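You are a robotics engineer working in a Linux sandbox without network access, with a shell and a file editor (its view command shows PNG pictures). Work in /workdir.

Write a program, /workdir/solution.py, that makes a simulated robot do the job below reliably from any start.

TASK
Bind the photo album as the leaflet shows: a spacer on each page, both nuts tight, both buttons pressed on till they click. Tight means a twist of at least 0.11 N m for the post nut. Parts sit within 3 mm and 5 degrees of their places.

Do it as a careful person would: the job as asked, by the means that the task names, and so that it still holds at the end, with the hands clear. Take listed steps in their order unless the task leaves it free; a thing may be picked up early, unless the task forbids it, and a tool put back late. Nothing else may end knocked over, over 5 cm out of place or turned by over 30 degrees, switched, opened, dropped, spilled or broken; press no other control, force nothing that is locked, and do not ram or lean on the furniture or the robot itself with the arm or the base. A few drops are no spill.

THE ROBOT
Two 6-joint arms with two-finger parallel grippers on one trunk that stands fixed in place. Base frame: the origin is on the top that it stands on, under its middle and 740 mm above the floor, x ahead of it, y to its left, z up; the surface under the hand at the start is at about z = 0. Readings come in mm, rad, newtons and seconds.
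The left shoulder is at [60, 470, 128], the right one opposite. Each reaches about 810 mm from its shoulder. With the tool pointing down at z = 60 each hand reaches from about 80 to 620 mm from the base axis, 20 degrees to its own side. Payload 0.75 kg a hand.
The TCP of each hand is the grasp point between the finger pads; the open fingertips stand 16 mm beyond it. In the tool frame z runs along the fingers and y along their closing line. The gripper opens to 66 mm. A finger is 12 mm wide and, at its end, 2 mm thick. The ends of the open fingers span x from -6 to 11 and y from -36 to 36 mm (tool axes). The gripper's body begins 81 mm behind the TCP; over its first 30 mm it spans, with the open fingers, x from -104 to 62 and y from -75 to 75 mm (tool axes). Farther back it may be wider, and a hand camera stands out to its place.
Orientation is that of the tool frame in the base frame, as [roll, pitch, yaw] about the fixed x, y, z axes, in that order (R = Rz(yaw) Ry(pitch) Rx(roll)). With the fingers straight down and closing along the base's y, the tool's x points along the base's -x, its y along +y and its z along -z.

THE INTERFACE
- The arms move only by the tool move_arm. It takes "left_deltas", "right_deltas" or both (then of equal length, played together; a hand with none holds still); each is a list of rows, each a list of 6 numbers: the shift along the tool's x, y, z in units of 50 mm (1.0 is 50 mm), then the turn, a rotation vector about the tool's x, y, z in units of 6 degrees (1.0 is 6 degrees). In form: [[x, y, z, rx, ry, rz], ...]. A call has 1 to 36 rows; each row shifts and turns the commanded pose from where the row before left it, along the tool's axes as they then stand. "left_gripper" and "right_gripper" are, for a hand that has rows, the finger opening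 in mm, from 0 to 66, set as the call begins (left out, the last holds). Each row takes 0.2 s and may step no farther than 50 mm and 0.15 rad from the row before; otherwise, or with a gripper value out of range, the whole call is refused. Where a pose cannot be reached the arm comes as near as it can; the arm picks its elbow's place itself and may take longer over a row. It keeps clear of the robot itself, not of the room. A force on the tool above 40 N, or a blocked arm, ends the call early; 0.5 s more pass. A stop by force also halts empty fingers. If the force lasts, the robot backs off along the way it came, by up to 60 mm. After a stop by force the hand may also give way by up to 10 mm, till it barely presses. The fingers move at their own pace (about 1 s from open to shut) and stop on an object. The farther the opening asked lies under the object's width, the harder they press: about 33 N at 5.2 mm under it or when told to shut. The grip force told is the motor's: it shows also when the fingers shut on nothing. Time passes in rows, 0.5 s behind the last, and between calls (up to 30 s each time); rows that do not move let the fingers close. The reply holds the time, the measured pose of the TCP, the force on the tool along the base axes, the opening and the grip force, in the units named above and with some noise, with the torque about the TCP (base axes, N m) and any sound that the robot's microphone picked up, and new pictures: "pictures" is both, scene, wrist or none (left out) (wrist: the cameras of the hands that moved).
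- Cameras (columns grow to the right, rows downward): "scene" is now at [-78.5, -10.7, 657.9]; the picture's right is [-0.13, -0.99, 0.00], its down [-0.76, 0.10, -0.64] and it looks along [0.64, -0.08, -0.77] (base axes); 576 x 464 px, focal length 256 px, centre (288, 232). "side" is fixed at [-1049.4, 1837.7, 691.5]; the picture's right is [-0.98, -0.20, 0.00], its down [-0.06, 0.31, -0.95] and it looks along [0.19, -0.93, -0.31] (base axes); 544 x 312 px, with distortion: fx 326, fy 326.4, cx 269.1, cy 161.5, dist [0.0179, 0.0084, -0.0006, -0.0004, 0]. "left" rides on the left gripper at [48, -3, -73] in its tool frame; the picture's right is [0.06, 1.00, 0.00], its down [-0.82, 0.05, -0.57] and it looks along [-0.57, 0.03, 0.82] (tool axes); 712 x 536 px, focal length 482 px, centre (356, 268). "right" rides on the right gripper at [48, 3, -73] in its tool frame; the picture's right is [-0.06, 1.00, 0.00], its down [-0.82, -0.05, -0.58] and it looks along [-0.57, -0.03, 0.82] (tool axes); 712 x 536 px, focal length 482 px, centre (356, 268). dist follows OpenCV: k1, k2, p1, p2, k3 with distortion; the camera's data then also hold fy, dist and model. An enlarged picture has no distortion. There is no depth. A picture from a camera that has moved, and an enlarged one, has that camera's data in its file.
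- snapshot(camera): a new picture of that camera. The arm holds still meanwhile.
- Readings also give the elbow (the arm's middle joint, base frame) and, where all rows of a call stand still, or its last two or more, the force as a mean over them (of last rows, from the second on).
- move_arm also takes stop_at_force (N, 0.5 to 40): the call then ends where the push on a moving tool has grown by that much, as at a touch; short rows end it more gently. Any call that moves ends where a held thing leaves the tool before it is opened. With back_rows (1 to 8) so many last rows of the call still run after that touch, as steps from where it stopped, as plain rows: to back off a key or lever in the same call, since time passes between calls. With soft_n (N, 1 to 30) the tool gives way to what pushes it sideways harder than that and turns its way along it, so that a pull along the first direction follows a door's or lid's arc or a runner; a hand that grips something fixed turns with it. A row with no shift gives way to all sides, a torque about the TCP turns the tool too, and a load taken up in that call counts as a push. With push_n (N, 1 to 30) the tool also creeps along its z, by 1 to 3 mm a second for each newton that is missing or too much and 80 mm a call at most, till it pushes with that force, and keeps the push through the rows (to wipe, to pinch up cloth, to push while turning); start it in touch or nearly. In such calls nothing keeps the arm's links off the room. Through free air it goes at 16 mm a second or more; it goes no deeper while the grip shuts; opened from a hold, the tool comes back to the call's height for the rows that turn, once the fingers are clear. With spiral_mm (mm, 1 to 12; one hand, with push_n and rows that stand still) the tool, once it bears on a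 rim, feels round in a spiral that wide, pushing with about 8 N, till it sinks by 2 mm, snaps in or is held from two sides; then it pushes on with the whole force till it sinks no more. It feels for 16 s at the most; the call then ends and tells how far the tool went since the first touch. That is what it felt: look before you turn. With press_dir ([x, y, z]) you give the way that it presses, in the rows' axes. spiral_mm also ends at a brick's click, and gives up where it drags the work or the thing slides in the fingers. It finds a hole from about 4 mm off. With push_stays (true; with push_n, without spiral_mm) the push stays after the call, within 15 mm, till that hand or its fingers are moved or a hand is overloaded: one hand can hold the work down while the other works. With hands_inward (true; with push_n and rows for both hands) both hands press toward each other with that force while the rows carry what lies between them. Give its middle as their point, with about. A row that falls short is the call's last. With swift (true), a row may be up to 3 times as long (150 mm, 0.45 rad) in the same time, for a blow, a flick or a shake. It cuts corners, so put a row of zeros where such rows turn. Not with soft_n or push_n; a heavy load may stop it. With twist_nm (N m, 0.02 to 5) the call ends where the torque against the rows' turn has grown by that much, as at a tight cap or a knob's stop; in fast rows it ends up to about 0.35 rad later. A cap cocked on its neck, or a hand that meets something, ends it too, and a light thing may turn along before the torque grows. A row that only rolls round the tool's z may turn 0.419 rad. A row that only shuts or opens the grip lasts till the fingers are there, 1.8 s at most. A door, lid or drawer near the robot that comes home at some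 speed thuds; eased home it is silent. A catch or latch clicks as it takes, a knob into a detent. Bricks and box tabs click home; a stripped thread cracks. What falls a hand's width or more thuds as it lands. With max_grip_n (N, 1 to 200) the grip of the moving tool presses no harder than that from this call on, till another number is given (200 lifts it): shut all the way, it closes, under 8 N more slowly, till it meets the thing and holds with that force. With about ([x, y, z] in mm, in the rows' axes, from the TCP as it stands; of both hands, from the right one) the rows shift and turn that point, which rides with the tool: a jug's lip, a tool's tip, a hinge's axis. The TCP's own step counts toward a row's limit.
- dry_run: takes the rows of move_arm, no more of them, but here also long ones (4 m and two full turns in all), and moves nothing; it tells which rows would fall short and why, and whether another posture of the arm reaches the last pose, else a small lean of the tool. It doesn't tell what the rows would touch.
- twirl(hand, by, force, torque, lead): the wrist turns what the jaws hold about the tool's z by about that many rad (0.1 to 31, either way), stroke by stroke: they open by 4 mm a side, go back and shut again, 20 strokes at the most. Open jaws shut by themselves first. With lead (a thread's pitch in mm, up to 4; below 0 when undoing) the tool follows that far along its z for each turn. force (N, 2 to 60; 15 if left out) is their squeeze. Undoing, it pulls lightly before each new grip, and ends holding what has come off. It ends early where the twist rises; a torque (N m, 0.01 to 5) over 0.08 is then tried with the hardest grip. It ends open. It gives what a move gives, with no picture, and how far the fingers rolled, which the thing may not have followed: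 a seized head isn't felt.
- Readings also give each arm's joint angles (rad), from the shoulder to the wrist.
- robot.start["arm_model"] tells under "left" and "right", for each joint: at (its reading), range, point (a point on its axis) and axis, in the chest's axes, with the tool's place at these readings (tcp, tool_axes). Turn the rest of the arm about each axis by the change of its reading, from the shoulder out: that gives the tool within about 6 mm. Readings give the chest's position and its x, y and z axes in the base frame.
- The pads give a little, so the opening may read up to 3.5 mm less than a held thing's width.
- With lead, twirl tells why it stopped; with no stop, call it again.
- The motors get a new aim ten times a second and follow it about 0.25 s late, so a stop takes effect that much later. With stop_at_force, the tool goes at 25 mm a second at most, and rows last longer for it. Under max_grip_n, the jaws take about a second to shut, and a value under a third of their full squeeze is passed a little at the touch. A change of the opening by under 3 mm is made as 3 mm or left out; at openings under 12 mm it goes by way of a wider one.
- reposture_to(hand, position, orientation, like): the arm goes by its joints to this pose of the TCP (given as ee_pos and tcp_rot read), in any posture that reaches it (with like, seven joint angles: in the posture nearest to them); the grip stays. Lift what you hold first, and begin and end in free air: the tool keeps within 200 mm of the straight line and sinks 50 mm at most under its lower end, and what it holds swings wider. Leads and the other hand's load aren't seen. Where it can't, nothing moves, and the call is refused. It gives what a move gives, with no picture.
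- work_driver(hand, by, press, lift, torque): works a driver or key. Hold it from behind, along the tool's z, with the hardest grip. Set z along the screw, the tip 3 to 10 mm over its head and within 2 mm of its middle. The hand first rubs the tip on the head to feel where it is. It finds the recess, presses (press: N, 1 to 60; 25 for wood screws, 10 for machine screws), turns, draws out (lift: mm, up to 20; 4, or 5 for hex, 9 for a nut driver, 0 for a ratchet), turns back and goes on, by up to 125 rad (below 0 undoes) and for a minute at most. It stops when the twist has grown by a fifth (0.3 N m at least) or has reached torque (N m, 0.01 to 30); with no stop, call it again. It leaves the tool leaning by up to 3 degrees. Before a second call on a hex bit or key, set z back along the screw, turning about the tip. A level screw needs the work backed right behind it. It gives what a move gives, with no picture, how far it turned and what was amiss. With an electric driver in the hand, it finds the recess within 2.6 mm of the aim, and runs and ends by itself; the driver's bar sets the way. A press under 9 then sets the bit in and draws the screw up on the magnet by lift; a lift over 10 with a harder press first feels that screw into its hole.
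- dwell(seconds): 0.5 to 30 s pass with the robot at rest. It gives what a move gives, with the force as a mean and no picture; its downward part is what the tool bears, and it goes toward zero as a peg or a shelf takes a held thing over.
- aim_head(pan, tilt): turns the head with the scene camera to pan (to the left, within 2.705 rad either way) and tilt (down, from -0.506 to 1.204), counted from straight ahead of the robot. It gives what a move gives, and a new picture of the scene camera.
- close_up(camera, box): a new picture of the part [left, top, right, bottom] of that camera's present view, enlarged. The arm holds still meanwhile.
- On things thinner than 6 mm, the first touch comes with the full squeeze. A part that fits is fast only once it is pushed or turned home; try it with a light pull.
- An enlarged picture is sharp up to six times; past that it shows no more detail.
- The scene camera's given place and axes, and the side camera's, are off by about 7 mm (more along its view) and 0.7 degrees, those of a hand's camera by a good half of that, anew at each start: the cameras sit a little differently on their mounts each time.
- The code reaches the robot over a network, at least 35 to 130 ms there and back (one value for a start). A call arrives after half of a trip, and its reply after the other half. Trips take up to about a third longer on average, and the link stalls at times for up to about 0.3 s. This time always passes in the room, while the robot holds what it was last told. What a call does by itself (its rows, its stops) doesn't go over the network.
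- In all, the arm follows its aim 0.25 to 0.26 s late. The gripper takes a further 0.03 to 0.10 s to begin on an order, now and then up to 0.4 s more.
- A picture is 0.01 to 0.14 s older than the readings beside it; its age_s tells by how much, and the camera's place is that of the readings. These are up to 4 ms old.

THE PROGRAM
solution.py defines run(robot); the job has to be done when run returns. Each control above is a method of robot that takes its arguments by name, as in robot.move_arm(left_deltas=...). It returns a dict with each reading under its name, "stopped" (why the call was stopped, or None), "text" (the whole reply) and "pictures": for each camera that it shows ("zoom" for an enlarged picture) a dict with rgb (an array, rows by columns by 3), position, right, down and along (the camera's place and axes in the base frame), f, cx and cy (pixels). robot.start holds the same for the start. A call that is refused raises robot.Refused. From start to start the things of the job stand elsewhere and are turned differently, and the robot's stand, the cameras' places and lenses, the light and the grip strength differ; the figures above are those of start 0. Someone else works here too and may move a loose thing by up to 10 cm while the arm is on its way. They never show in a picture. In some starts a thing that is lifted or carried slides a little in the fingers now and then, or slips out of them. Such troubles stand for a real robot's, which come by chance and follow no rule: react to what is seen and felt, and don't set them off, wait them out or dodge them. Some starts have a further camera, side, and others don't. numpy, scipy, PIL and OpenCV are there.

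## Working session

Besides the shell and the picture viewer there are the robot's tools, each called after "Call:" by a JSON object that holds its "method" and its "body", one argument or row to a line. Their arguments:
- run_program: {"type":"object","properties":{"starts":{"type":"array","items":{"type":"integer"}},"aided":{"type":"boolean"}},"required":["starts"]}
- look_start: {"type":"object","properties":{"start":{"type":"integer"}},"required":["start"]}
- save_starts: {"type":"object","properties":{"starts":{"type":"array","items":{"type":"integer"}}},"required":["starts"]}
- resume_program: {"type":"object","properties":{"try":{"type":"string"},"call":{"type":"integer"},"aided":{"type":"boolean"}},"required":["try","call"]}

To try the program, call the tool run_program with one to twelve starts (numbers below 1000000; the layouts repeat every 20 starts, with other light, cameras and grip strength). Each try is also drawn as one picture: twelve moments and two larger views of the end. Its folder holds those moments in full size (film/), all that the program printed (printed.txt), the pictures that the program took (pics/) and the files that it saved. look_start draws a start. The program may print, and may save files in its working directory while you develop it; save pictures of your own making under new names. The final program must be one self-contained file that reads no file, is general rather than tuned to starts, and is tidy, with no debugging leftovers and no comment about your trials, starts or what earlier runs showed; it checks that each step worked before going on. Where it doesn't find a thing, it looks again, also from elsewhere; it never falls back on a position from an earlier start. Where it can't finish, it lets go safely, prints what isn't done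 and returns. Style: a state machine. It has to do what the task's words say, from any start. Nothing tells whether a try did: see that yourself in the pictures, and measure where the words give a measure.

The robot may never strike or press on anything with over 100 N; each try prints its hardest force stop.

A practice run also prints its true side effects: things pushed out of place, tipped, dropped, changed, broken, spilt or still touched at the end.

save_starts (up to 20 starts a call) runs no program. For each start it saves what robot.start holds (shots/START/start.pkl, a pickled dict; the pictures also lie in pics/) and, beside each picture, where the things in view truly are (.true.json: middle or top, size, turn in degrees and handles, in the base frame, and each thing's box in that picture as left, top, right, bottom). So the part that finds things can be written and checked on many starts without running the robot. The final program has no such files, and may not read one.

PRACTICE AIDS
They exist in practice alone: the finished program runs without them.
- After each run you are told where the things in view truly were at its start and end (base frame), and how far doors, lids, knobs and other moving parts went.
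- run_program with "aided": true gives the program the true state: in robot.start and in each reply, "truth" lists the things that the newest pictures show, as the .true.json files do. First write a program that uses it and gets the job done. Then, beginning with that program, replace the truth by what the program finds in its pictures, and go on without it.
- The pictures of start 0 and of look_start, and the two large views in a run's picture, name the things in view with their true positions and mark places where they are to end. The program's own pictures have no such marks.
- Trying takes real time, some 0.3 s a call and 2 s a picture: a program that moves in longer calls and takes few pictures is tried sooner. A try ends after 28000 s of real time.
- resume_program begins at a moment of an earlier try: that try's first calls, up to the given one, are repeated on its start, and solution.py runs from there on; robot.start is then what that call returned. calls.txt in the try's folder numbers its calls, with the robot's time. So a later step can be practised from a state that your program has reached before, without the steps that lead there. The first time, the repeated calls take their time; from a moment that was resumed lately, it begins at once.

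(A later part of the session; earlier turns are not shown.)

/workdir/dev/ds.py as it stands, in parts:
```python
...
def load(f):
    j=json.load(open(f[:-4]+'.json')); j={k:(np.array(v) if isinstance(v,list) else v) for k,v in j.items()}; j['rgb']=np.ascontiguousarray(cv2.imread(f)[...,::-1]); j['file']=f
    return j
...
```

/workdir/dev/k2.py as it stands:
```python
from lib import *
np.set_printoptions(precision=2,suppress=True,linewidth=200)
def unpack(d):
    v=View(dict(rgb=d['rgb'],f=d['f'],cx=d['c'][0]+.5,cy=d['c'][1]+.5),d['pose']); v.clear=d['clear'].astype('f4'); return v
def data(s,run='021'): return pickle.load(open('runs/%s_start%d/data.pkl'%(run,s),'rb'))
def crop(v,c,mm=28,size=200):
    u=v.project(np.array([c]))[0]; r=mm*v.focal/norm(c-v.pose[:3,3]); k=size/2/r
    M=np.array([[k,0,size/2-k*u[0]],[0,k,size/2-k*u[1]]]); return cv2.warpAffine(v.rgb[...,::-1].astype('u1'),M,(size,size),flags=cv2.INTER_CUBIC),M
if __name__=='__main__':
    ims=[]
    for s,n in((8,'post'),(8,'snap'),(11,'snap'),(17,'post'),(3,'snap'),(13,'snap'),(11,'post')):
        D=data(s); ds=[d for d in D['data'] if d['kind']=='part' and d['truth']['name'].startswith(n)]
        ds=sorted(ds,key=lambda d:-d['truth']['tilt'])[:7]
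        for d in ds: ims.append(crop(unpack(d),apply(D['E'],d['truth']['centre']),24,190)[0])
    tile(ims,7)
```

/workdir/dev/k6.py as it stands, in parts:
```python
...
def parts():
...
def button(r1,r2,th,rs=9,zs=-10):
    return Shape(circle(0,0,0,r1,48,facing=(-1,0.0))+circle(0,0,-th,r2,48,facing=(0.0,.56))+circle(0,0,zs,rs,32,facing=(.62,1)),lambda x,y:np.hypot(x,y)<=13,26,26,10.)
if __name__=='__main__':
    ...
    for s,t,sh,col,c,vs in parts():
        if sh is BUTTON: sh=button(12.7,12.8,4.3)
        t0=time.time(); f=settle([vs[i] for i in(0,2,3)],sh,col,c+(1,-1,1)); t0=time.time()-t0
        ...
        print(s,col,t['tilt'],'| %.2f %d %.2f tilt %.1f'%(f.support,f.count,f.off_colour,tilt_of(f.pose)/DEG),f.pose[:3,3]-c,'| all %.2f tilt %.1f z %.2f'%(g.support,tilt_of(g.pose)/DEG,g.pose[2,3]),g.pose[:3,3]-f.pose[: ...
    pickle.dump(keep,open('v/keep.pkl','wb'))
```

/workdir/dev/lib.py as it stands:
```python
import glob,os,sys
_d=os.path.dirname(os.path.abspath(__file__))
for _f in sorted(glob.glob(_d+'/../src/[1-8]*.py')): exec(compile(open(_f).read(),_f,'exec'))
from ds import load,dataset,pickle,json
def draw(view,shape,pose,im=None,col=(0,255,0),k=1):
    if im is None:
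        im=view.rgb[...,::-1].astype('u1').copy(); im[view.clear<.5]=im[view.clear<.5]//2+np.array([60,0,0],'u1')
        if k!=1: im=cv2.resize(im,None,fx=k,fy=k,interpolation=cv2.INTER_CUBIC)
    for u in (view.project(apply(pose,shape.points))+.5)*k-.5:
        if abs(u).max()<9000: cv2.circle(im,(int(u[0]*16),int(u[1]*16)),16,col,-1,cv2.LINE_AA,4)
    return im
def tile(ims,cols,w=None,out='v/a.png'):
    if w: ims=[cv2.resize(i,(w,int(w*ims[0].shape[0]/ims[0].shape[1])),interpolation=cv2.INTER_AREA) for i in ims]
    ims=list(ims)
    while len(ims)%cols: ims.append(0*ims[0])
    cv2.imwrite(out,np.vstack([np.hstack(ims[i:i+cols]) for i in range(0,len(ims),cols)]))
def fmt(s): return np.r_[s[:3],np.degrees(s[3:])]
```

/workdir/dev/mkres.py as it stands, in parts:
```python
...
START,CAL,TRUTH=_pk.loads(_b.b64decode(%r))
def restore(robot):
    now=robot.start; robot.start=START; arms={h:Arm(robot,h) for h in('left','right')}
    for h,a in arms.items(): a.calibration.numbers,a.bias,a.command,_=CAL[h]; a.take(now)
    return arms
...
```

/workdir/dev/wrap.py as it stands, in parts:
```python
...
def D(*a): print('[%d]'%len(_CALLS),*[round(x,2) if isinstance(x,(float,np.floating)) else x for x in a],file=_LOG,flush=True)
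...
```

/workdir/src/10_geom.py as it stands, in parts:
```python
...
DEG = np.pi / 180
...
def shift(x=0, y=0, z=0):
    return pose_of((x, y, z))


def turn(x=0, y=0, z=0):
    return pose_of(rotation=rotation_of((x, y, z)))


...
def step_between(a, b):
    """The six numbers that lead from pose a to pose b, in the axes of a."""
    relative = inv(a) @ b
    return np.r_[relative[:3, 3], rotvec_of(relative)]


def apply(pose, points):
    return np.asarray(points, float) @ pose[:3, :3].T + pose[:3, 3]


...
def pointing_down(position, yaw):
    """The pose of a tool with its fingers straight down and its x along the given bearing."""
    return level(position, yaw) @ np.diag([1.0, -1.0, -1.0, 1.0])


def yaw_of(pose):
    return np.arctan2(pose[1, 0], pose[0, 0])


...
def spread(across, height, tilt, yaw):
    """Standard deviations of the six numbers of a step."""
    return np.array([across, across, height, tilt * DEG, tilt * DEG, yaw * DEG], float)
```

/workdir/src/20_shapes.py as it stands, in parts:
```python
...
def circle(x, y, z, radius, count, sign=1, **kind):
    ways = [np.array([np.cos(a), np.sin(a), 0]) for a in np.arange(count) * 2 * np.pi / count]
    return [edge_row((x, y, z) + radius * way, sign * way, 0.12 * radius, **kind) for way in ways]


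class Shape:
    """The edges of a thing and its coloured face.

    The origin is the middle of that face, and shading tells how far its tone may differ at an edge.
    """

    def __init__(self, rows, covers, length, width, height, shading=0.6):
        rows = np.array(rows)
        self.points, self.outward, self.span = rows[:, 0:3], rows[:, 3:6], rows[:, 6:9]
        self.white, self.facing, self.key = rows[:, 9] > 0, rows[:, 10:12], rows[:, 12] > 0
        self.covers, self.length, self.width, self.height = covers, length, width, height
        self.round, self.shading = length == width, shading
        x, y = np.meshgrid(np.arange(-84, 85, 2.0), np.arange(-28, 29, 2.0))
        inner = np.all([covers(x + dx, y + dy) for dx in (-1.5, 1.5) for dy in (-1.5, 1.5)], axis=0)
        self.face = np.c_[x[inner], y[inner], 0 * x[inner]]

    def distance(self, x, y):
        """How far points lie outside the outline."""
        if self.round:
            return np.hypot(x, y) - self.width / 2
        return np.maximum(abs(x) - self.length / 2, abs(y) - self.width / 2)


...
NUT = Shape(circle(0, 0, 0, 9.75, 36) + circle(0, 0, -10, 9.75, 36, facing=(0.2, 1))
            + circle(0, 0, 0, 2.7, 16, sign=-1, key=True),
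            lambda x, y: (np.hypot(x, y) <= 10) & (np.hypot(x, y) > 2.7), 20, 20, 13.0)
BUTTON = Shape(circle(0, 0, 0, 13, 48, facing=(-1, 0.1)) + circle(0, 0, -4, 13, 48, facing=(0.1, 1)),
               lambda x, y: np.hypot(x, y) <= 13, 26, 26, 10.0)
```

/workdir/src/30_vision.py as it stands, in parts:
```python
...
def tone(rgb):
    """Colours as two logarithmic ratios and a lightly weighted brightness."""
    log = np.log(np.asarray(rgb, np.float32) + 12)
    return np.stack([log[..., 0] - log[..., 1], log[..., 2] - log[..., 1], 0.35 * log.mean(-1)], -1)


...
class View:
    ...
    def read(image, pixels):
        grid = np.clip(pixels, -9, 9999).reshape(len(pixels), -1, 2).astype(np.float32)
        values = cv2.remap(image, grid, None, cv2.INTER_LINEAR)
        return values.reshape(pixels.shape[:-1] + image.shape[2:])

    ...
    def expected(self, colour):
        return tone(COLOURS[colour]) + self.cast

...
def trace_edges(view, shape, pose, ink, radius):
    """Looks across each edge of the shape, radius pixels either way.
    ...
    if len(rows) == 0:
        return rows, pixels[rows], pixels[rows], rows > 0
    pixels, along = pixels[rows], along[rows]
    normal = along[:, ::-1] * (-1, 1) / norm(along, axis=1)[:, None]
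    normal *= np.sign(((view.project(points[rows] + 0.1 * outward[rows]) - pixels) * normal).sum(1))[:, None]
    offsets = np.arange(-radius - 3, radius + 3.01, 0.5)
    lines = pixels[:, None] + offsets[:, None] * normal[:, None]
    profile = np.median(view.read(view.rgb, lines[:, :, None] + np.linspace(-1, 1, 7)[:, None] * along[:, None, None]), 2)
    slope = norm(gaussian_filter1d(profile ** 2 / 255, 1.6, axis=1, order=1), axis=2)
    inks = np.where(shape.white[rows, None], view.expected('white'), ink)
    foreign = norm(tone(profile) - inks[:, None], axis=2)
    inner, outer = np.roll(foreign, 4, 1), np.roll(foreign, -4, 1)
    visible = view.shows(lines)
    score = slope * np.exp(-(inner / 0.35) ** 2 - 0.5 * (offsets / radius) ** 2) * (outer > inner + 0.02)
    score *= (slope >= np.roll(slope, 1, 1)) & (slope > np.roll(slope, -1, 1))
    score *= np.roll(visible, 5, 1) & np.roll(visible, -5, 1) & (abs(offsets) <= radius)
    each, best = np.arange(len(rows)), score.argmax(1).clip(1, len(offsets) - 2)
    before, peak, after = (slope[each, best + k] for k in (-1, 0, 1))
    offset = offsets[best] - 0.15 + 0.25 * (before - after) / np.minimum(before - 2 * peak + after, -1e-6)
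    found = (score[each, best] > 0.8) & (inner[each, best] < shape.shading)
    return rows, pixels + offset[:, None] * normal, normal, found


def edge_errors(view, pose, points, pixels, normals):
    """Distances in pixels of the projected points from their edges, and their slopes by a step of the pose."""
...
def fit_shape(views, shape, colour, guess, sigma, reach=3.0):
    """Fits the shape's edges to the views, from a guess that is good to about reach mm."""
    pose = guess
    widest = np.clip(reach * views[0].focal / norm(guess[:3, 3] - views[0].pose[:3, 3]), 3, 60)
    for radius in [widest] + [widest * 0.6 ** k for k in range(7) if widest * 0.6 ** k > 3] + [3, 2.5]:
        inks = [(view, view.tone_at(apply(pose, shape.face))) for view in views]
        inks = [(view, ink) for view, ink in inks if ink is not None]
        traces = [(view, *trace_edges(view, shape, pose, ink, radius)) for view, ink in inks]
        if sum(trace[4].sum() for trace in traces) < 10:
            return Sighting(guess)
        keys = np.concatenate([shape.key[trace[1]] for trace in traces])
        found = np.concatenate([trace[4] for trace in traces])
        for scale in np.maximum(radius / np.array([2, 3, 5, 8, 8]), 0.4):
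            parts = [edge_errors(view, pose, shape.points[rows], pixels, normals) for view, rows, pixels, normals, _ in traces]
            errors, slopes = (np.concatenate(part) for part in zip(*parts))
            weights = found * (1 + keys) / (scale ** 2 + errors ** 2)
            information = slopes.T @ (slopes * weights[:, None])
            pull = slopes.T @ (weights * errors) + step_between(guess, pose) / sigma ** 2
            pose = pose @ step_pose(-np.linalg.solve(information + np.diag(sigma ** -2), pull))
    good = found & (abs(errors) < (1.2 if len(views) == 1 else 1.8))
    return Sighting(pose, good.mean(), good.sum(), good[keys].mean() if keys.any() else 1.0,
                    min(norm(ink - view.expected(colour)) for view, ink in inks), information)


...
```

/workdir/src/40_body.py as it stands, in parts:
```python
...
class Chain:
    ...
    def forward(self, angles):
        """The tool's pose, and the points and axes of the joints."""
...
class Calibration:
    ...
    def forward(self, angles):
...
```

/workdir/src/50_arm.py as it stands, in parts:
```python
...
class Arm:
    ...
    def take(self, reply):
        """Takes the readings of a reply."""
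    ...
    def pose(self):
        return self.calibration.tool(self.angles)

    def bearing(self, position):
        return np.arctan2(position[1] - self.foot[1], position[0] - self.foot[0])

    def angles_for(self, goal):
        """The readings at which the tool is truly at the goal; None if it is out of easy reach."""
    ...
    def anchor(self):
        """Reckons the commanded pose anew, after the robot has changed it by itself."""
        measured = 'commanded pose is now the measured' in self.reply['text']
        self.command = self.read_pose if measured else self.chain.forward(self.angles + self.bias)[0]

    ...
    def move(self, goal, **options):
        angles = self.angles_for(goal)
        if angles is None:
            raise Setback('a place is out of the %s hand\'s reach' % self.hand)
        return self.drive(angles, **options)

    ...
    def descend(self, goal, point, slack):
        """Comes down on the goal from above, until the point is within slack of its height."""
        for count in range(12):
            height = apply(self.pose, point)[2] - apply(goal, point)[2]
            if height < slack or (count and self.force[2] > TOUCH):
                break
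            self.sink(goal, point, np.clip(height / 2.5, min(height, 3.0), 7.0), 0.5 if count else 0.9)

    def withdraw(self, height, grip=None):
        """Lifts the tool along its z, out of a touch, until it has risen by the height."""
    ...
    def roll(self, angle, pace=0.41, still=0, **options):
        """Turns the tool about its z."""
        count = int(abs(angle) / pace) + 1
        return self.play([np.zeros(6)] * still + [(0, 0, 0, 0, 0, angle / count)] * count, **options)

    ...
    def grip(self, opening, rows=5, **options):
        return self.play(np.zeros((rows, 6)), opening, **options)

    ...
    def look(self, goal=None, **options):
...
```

View /workdir/v/a.png

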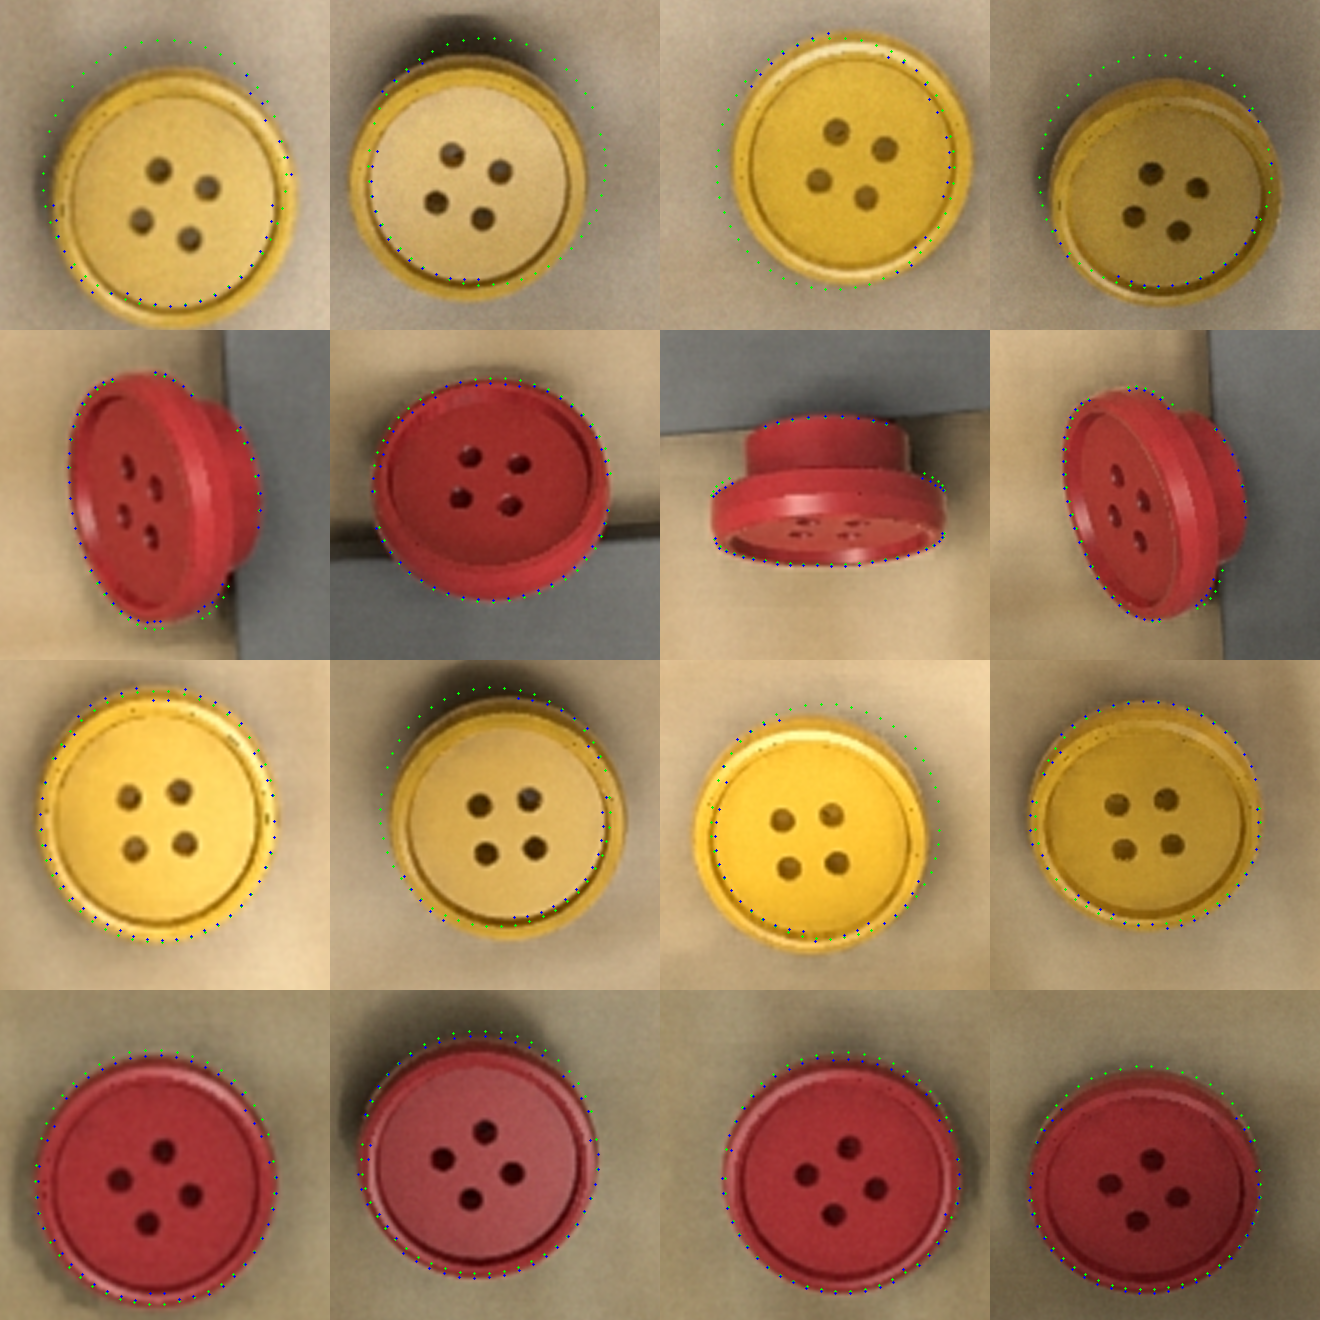

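```bash
cd /workdir && python3 - <<'E'
s=open('src/30_vision.py').read()
s=s.replace('''    slope = norm(gaussian_filter1d(profile ** 2 / 255, 1.6, axis=1, order=1), axis=2)
    inks = np.where(shape.white[rows, None], view.expected('white'), ink)
    foreign = norm(tone(profile) - inks[:, None], axis=2)
''','''    inks = np.where(shape.white[rows, None], view.expected('white'), ink)
    if shape.glossy:
        signal = 300 * profile / (profile.sum(2, keepdims=True) + 10)
        foreign = 0.6 * norm((tone(profile) - inks[:, None])[..., :2], axis=2)
    else:
        signal, foreign = profile ** 2 / 255, norm(tone(profile) - inks[:, None], axis=2)
    slope = norm(gaussian_filter1d(signal, 1.6, axis=1, order=1), axis=2)
''')
s=s.replace('''        traces = [(view, *trace_edges(view, shape, pose, ink, radius)) for view, ink in inks]''','''        traces = [(view, *trace_edges(view, shape, pose, view.expected(colour) if shape.glossy else ink, radius))
                  for view, ink in inks]''')
open('src/30_vision.py','w').write(s)
s=open('src/20_shapes.py').read()
s=s.replace('''and shading tells how far its tone may differ at an edge.
''','''and shading tells how far its tone may differ at an edge.
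    The edges of a glossy thing are told by hue alone.
''').replace("shading=0.6):","shading=0.6, glossy=False):").replace("self.round, self.shading = length == width, shading","self.round, self.shading, self.glossy = length == width, shading, glossy")
open('src/20_shapes.py','w').write(s)
E
sed -i 's/26,26,10.)$/26,26,10.,glossy=True)/; s/if sh is BUTTON: sh=button(12.7,12.8,4.3)/if sh is NUT: continue\n        sh=button(12.6,12.6,4.0)/' dev/k6.py && OMP_NUM_THREADS=1 python3 dev/k6.py
cat > dev/k8.py <<'E'
from k6 import *
keep=pickle.load(open('v/keep.pkl','rb')); rows_=[]
for (s,t,sh,col,c,vs),p in zip([q for q in parts() if q[2] is not NUT],keep):
    sh=button(12.6,12.6,4.0); p=fit_shape(vs,sh,col,p,spread(3,3,15,1),2).pose
    for v in vs:
        r,px,n,f=trace_edges(v,sh,p,v.expected(col),4); e,_=edge_errors(v,p,sh.points[r],px,n); mm=norm(v.pose[:3,3]-p[:3,3])/v.focal
        eye=v.pose[:3,3]-apply(p,sh.points[r]); fa=((sh.outward[r]@p[:3,:3].T)*eye).sum(1)/norm(eye,axis=1)
        rows_+=[(col=='red',sh.points[k,2],a,-b*mm) for k,a,b,g in zip(r,fa,e,f) if g]
R=np.array(rows_)
for red in(0,1):
  for z in(0,-4,-10):
    print(red,z,[(round(a,1),round(float(np.median(R[m,3])),2),int(m.sum())) for a in np.arange(-1,1,.2).tolist() for m in[(R[:,0]==red)&(R[:,1]==z)&(R[:,2]>=a)&(R[:,2]<a+.2)] if m.sum()>5])
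E
OMP_NUM_THREADS=1 python3 dev/k8.py
```

```text
8 red 35 | 0.96 135 0.02 tilt 35.0 [-2.42 -2.35  4.19] | all 0.94 tilt 34.7 z 13.91 [-0.    0.14 -0.28] 1.2s
8 yellow 0 | 0.97 139 0.11 tilt 17.0 [-1.35  2.77  4.49] | all 0.92 tilt 14.2 z 10.57 [-0.07  0.18  0.08] 1.2s
11 red 56 | 0.97 132 0.12 tilt 53.7 [ 0.22 -3.27  3.29] | all 0.96 tilt 54.2 z 13.49 [-0.05  0.02  0.2 ] 1.2s
11 yellow 0 | 0.93 134 0.08 tilt 15.0 [-0.06 -1.54  3.36] | all 1.00 tilt 7.3 z 10.40 [0.28 0.03 1.04] 1.2s
17 red 29 | 0.99 139 0.04 tilt 28.3 [-1.88 -1.78  4.75] | all 0.98 tilt 27.3 z 13.53 [-0.04 -0.02 -0.22] 1.2s
17 yellow 0 | 0.94 135 0.06 tilt 15.7 [-0.56  1.08  4.65] | all 0.93 tilt 10.5 z 11.27 [ 0.06 -0.18  0.63] 1.2s
13 red 0 | 0.85 123 0.03 tilt 24.7 [ 1.2  -1.19  5.78] | all 0.92 tilt 5.0 z 12.43 [ 0.31 -0.1   0.64] 1.2s
13 yellow 0 | 0.99 143 0.04 tilt 6.6 [-0.28  0.08  6.24] | all 0.99 tilt 5.0 z 12.03 [-0.07 -0.13 -0.21] 1.2s
0 0 [(-0.8, -0.02, 6), (-0.6, -0.02, 193), (-0.4, -0.06, 303), (-0.2, 0.04, 296)]
0 -4 [(-0.0, 0.02, 302), (0.2, -0.06, 226), (0.4, -0.01, 18)]
0 -10 []
1 0 [(-1.0, 0.15, 35), (-0.8, -0.04, 109), (-0.6, -0.01, 197), (-0.4, -0.1, 226), (-0.2, -0.02, 186)]
1 -4 [(-0.0, -0.09, 211), (0.2, -0.17, 187), (0.4, -0.03, 110)]
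1 -10 [(0.6, 0.02, 37), (0.8, 0.07, 10)]
```

```bash
cd /workdir && python3 - <<'E'
s=open('src/20_shapes.py').read()
a=s.index('BUTTON = Shape')
s=s[:a]+'''BUTTON = Shape(circle(0, 0, 0, 12.6, 48, facing=(-1, 0)) + circle(0, 0, -4, 12.55, 48, facing=(0, 0.56))
               + circle(0, 0, -10.3, 9, 32, facing=(0.62, 1)),
               lambda x, y: np.hypot(x, y) <= 13, 26, 26, 10.3, glossy=True)
'''
open('src/20_shapes.py','w').write(s)
E
cat > dev/n10.py <<'E'
def S(a,tag): D(tag,'F',a.force,'T',np.array(a.reply[a.hand+'_wrist_torque']),'w',a.width,a.reply[a.hand+'_gripper_force'],'q6 %.3f'%a.angles[5])
def truth(a,tag,names):
    v=a.look(); return [(t['centre'],t['yaw']) for t in a.reply['truth'] if t['name'] in names and t['centre'][2]>40]
def run(robot):
    arms=restore(robot); album,E=CAL['album'],CAL['E']; a=arms['left']; a.anchor()
    cover=shift(z=29)@album; post=apply(cover,(-60,22,9))+(0.3,-.6,0)
    tip=np.array([2.5,0,16.]); off=lambda:apply(a.pose,tip)-post
    def regrip():
        a.withdraw(5,34); D('  up',off()); a.roll(a.twist-2.8); D('  back %.2f'%a.twist,off())
        for i in range(3):
            g=pointing_down(np.r_[post[:2],56.5],yaw_of(a.pose))@shift(*-tip)
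            if off()[2]<2 or norm(off()[:2])>3: a.move(shift(z=10)@g); D('  move',off())
            a.descend(g,tip,1.5); D('  at',off())
            if norm(off()[:2])<2 and off()[2]>-7: break
            a.withdraw(5)
        a.grip(0,rows=1); S(a,'shut'); D(off())
    regrip(); ab=[2.5,0,0]
    st=a.roll(5.5,pace=.3,twist_nm=.11,push_n=3,about=ab); S(a,'run'); D(off(),truth(a,'',('post nut','front cover'))); S(a,'   ')
    regrip()
    for tw,pace in((.13,.05),(.16,.05),(.16,.05),(.2,.1),(.25,.15),(.35,.3)):
        st=a.roll(.8,pace=pace,twist_nm=tw,push_n=2,about=ab); S(a,'tight %.2f'%tw); D(off(),truth(a,'',('post nut','front cover'))); S(a,'   ')
        if norm(off()[:2])>4: regrip()
    a.withdraw(20,36)
    b=arms['right']; b.take(robot.last)
    for r in(137,125):
      for tw,lean in((0,0),(.8,0),(1.57,0),(2.4,0),(0,.26)):
        c=np.r_[b.foot[:2]+r*np.array([.34,.94]),21]; g=pointing_down(c,b.bearing(c)+np.pi+tw)@turn(y=lean)
        ps=[b.command]+[b.chain.forward(b.angles_for(p))[0] for p in(shift(z=110)@g,g)]
        rows=[(step_between(p,q)/np.repeat([50,6*DEG],3)).tolist() for p,q in zip(ps,ps[1:])]
        rep=robot._r.dry_run(right_deltas=rows); D(r,tw,lean,{k:v for k,v in rep.items() if k not in('text','pictures','truth')} if tw==0 and r==137 else '',rep['text'][:400])
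E
python3 dev/mkres.py 013_start18 dev/n10.py
```

```text
(no output)
```

Call:
{"method": "resume_program", "body": {
  "try": "019_start18",
  "call": 382,
  "aided": true
}}

```text
start 18: the program ran to its end; ended at 675 s after 58 calls; force stops 0; side effects: none; picture: runs/022_start18/film.png
truly, at the start (base frame, mm): album page middle [360.0, -282.0, 19.0], turned -90.0 degrees; spacer strip middle [405.0, 392.0, 18.0], turned 0.0 degrees; album page middle [270.0, 222.0, 19.0], turned -90.0 degrees; spacer strip middle [405.0, 362.0, 18.0], turned 0.0 degrees; album page middle [450.0, 222.0, 19.0], turned -90.0 degrees; spacer strip middle [405.0, 332.0, 18.0], turned 0.0 degrees; album page middle [270.0, -282.0, 19.0], turned -90.0 degrees; spacer strip middle [405.0, -398.0, 18.0], turned 0.0 degrees; album page middle [360.0, 222.0, 19.0], turned -90.0 degrees; spacer strip middle [405.0, -440.0, 18.0], turned 0.0 degrees; front cover middle [450.0, -282.0, 21.0], turned -90.0 degrees; post nut middle [292.0, 370.0, 14.0], turned -90.0 degrees; post nut middle [173.0, 207.0, 7.0], turned -127.0 degrees; snap button middle [335.0, -479.0, 6.0], turned -57.0 degrees; snap button middle [165.0, -231.0, 6.0], turned -179.0 degrees; right page board middle [360.0, -330.0, 8.0], turned -90.0 degrees
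truly, at the end (base frame, mm): album page middle [375.0, -31.0, 24.0], turned -90.0 degrees; album page middle [375.0, -30.0, 29.0], turned -91.0 degrees; album page middle [375.0, -30.0, 34.0], turned -90.0 degrees; album page middle [375.0, -30.0, 39.0], turned -91.0 degrees; spacer strip middle [396.0, -31.0, 25.0], turned 90.0 degrees; album page middle [375.0, -31.0, 44.0], turned -91.0 degrees; front cover middle [375.0, -30.0, 51.0], turned -91.0 degrees; post nut middle [398.0, 29.0, 57.0], turned 179.0 degrees; post nut middle [173.0, 207.0, 7.0], turned -127.0 degrees; snap button middle [335.0, -479.0, 6.0], turned -57.0 degrees; snap button middle [165.0, -231.0, 6.0], turned -179.0 degrees; back cover middle [375.0, -31.0, 39.0], turned -90.0 degrees; binding cradle middle [375.0, -30.0, 10.0], turned -90.0 degrees; photo album leaflet middle [625.0, 7.0, 133.0], turned -91.0 degrees; right page board middle [360.0, -330.0, 8.0], turned -90.0 degrees; left page board middle [360.0, 270.0, 8.0], turned -90.0 degrees
```

```bash
cd /workdir; cat runs/022_start18/dbg.txt | sed 's/move_arm {.stopped.: .stopped in row/STOP row/; s/; the commanded.*//' | cut -c1-520
```

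```text
[2]   up [-3.44 -1.22  1.64]
[3]   back 2.79 [-3.36 -0.83  0.84]
[4]   move [2.41 2.07 6.29]
[7]   at [-0.59 -0.01 -5.91]
[8] shut F [ 5.3 -6.1  2. ] T [0.15 0.03 0.04] w 18.4 32.9 q6 2.784
[8] [-0.17  0.39 -7.2 ]
[9]   reply STOP row 14 (left hand): the torque grew by the amount asked
[9] run F [ 6.7 -7.1  5.7] T [ 0.2   0.15 -0.28] w 18.4 33.5 q6 -1.023
[10] [ 0.26  0.47 -8.17] [([376.0, -30.0, 51.0], -91.0), ([398.0, 29.0, 57.0], -159.0)]
[10]     F [ 5.8 -7.3  4.8] T [ 0.25  0.12 -0.12] w 18.4 33.4 q6 -1.014
[12]   up [-2.33  3.45  2.99]
[13]   back 2.80 [-0.57 -3.62  9.43]
[14]   move [ 1.85 -1.57 13.67]
[21]   at [-0.98 -1.4  -5.21]
[22] shut F [ 6.2 -5.9  3.1] T [ 0.16  0.13 -0.03] w 18.6 33.0 q6 2.790
[22] [-0.49 -0.55 -5.39]
[23]   reply STOP row 3 (left hand): the torque grew by the amount asked
[23] tight 0.13 F [-4.   5.8  0.1] T [-0.19  0.01 -0.25] w 18.4 33.6 q6 2.749
[24] [-0.41 -1.01 -5.26] [([375.0, -30.0, 51.0], -90.0), ([397.0, 30.0, 57.0], -158.0)]
[24]     F [ 3.7 -4.5  2.7] T [ 0.19  0.18 -0.02] w 18.4 33.0 q6 2.753
[25]   reply STOP row 3 (left hand): the torque grew by the amount asked
[25] tight 0.16 F [ 3.8 -2.2  2.1] T [ 0.16  0.07 -0.29] w 18.6 33.2 q6 2.658
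[26] [ 0.43 -1.64 -5.33] [([375.0, -30.0, 51.0], -91.0), ([398.0, 29.0, 57.0], -160.0)]
[26]     F [ 2.3 -3.5  2. ] T [ 0.16  0.07 -0.09] w 18.6 33.5 q6 2.664
[27]   reply STOP row 3 (left hand): the torque grew by the amount asked
[27] tight 0.16 F [ 3.8 -3.   2.4] T [ 0.21  0.04 -0.28] w 18.6 33.0 q6 2.602
[28] [ 0.51 -2.12 -5.34] [([375.0, -30.0, 51.0], -91.0), ([398.0, 29.0, 57.0], -162.0)]
[28]     F [ 2.4 -3.4  3.1] T [ 0.15  0.06 -0.13] w 18.6 33.4 q6 2.606
[29]   reply STOP row 3 (left hand): the torque grew by the amount asked
[29] tight 0.20 F [ 3. -4.  2.] T [ 0.19  0.06 -0.24] w 18.6 33.6 q6 2.410
[30] [ 0.11 -2.91 -5.4 ] [([375.0, -30.0, 51.0], -91.0), ([398.0, 29.0, 57.0], -170.0)]
[30]     F [ 3.  -4.1  2. ] T [ 0.18  0.06 -0.14] w 18.6 32.9 q6 2.413
[31] tight 0.25 F [-5.4  5.5  4.5] T [0.07 0.14 0.27] w 18.1 33.1 q6 1.632
[32] [-4.72 -5.07 -5.75] [([375.0, -30.0, 51.0], -91.0), ([398.0, 29.0, 57.0], -179.0)]
[32]     F [-7.9  6.7  3.8] T [0.01 0.17 0.22] w 18.1 32.8 q6 1.629
[34]   up [-4.66 -1.7   3.9 ]
[35]   back 2.78 [-0.35 -2.24  6.44]
[38]   at [-0.55  0.65 -8.38]
[40]   move [ 4.4   0.28 18.07]
[43]   at [-0.72 -0.38 -2.31]
[44] shut F [ 6.2 -8.   1.2] T [ 0.    0.13 -0.09] w 18.6 33.3 q6 2.791
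[44] [ 0.16  0.05 -4.05]
[45] tight 0.35 F [-2.   2.2  2.5] T [-0.04  0.11  0.29] w 18.9 33.2 q6 2.004
[46] [-0.13 -0.69 -4.22] [([375.0, -30.0, 51.0], -91.0), ([398.0, 29.0, 57.0], 179.0)]
[46]     F [-2.2  3.4  2.9] T [-0.05  0.14  0.21] w 18.9 33.4 q6 2.001
[48] 137 0 0 {'stopped': None, 'right hand would fall short': "row 2 (row 2: the arm would meet the robot's body; short by 41.0 mm and 0.0 rad; no clear posture reaches the last pose from here; it does with the tool turned by [-0.244, -0.087, 0.0] rad about the base axes)"} right hand would fall short: row 2 (row 2: the arm would meet the robot's body; short by 41.0 mm and 0.0 rad; no clear posture reaches the last pose from here; it does with the tool turned by [-0.244, -0.087, 0.0] rad about the base axes)
[48] 137 0.8 0  right hand would fall short: row 2 (row 2: the arm would meet the robot's body; short by 84.0 mm and 0.0 rad; no clear posture reaches the last pose from here)
[48] 137 1.57 0  right hand would fall short: row 2 (row 2: the arm would meet the robot's body; short by 86.0 mm and 0.0 rad; no clear posture reaches the last pose from here)
[48] 137 2.4 0  right hand would fall short: row 1, 2 (row 1: joint 6 at its end (1 is at the shoulder); short by 45.0 mm and 0.785 rad; no clear posture reaches the last pose from here)
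[48] 137 0 0.26 {'stopped': None, 'every row is in reach': ''} every row is in reach
[48] 125 0 0  right hand would fall short: row 2 (row 2: the arm would meet the robot's body; short by 81.0 mm and 0.0 rad; no clear posture reaches the last pose from here)
[48] 125 0.8 0  right hand would fall short: row 2 (row 2: the arm would meet the robot's body; short by 86.0 mm and 0.0 rad; no clear posture reaches the last pose from here)
[48] 125 1.57 0  right hand would fall short: row 2 (row 2: the arm would meet the robot's body; short by 86.0 mm and 0.0 rad; no clear posture reaches the last pose from here)
[48] 125 2.4 0  right hand would fall short: row 1, 2 (row 1: joint 6 at its end (1 is at the shoulder); short by 46.0 mm and 0.785 rad; no clear posture reaches the last pose from here)
[48] 125 0 0.26  right hand would fall short: row 2 (row 2: the arm would meet the robot's body; short by 76.0 mm and 0.0 rad; no clear posture reaches the last pose from here)
```

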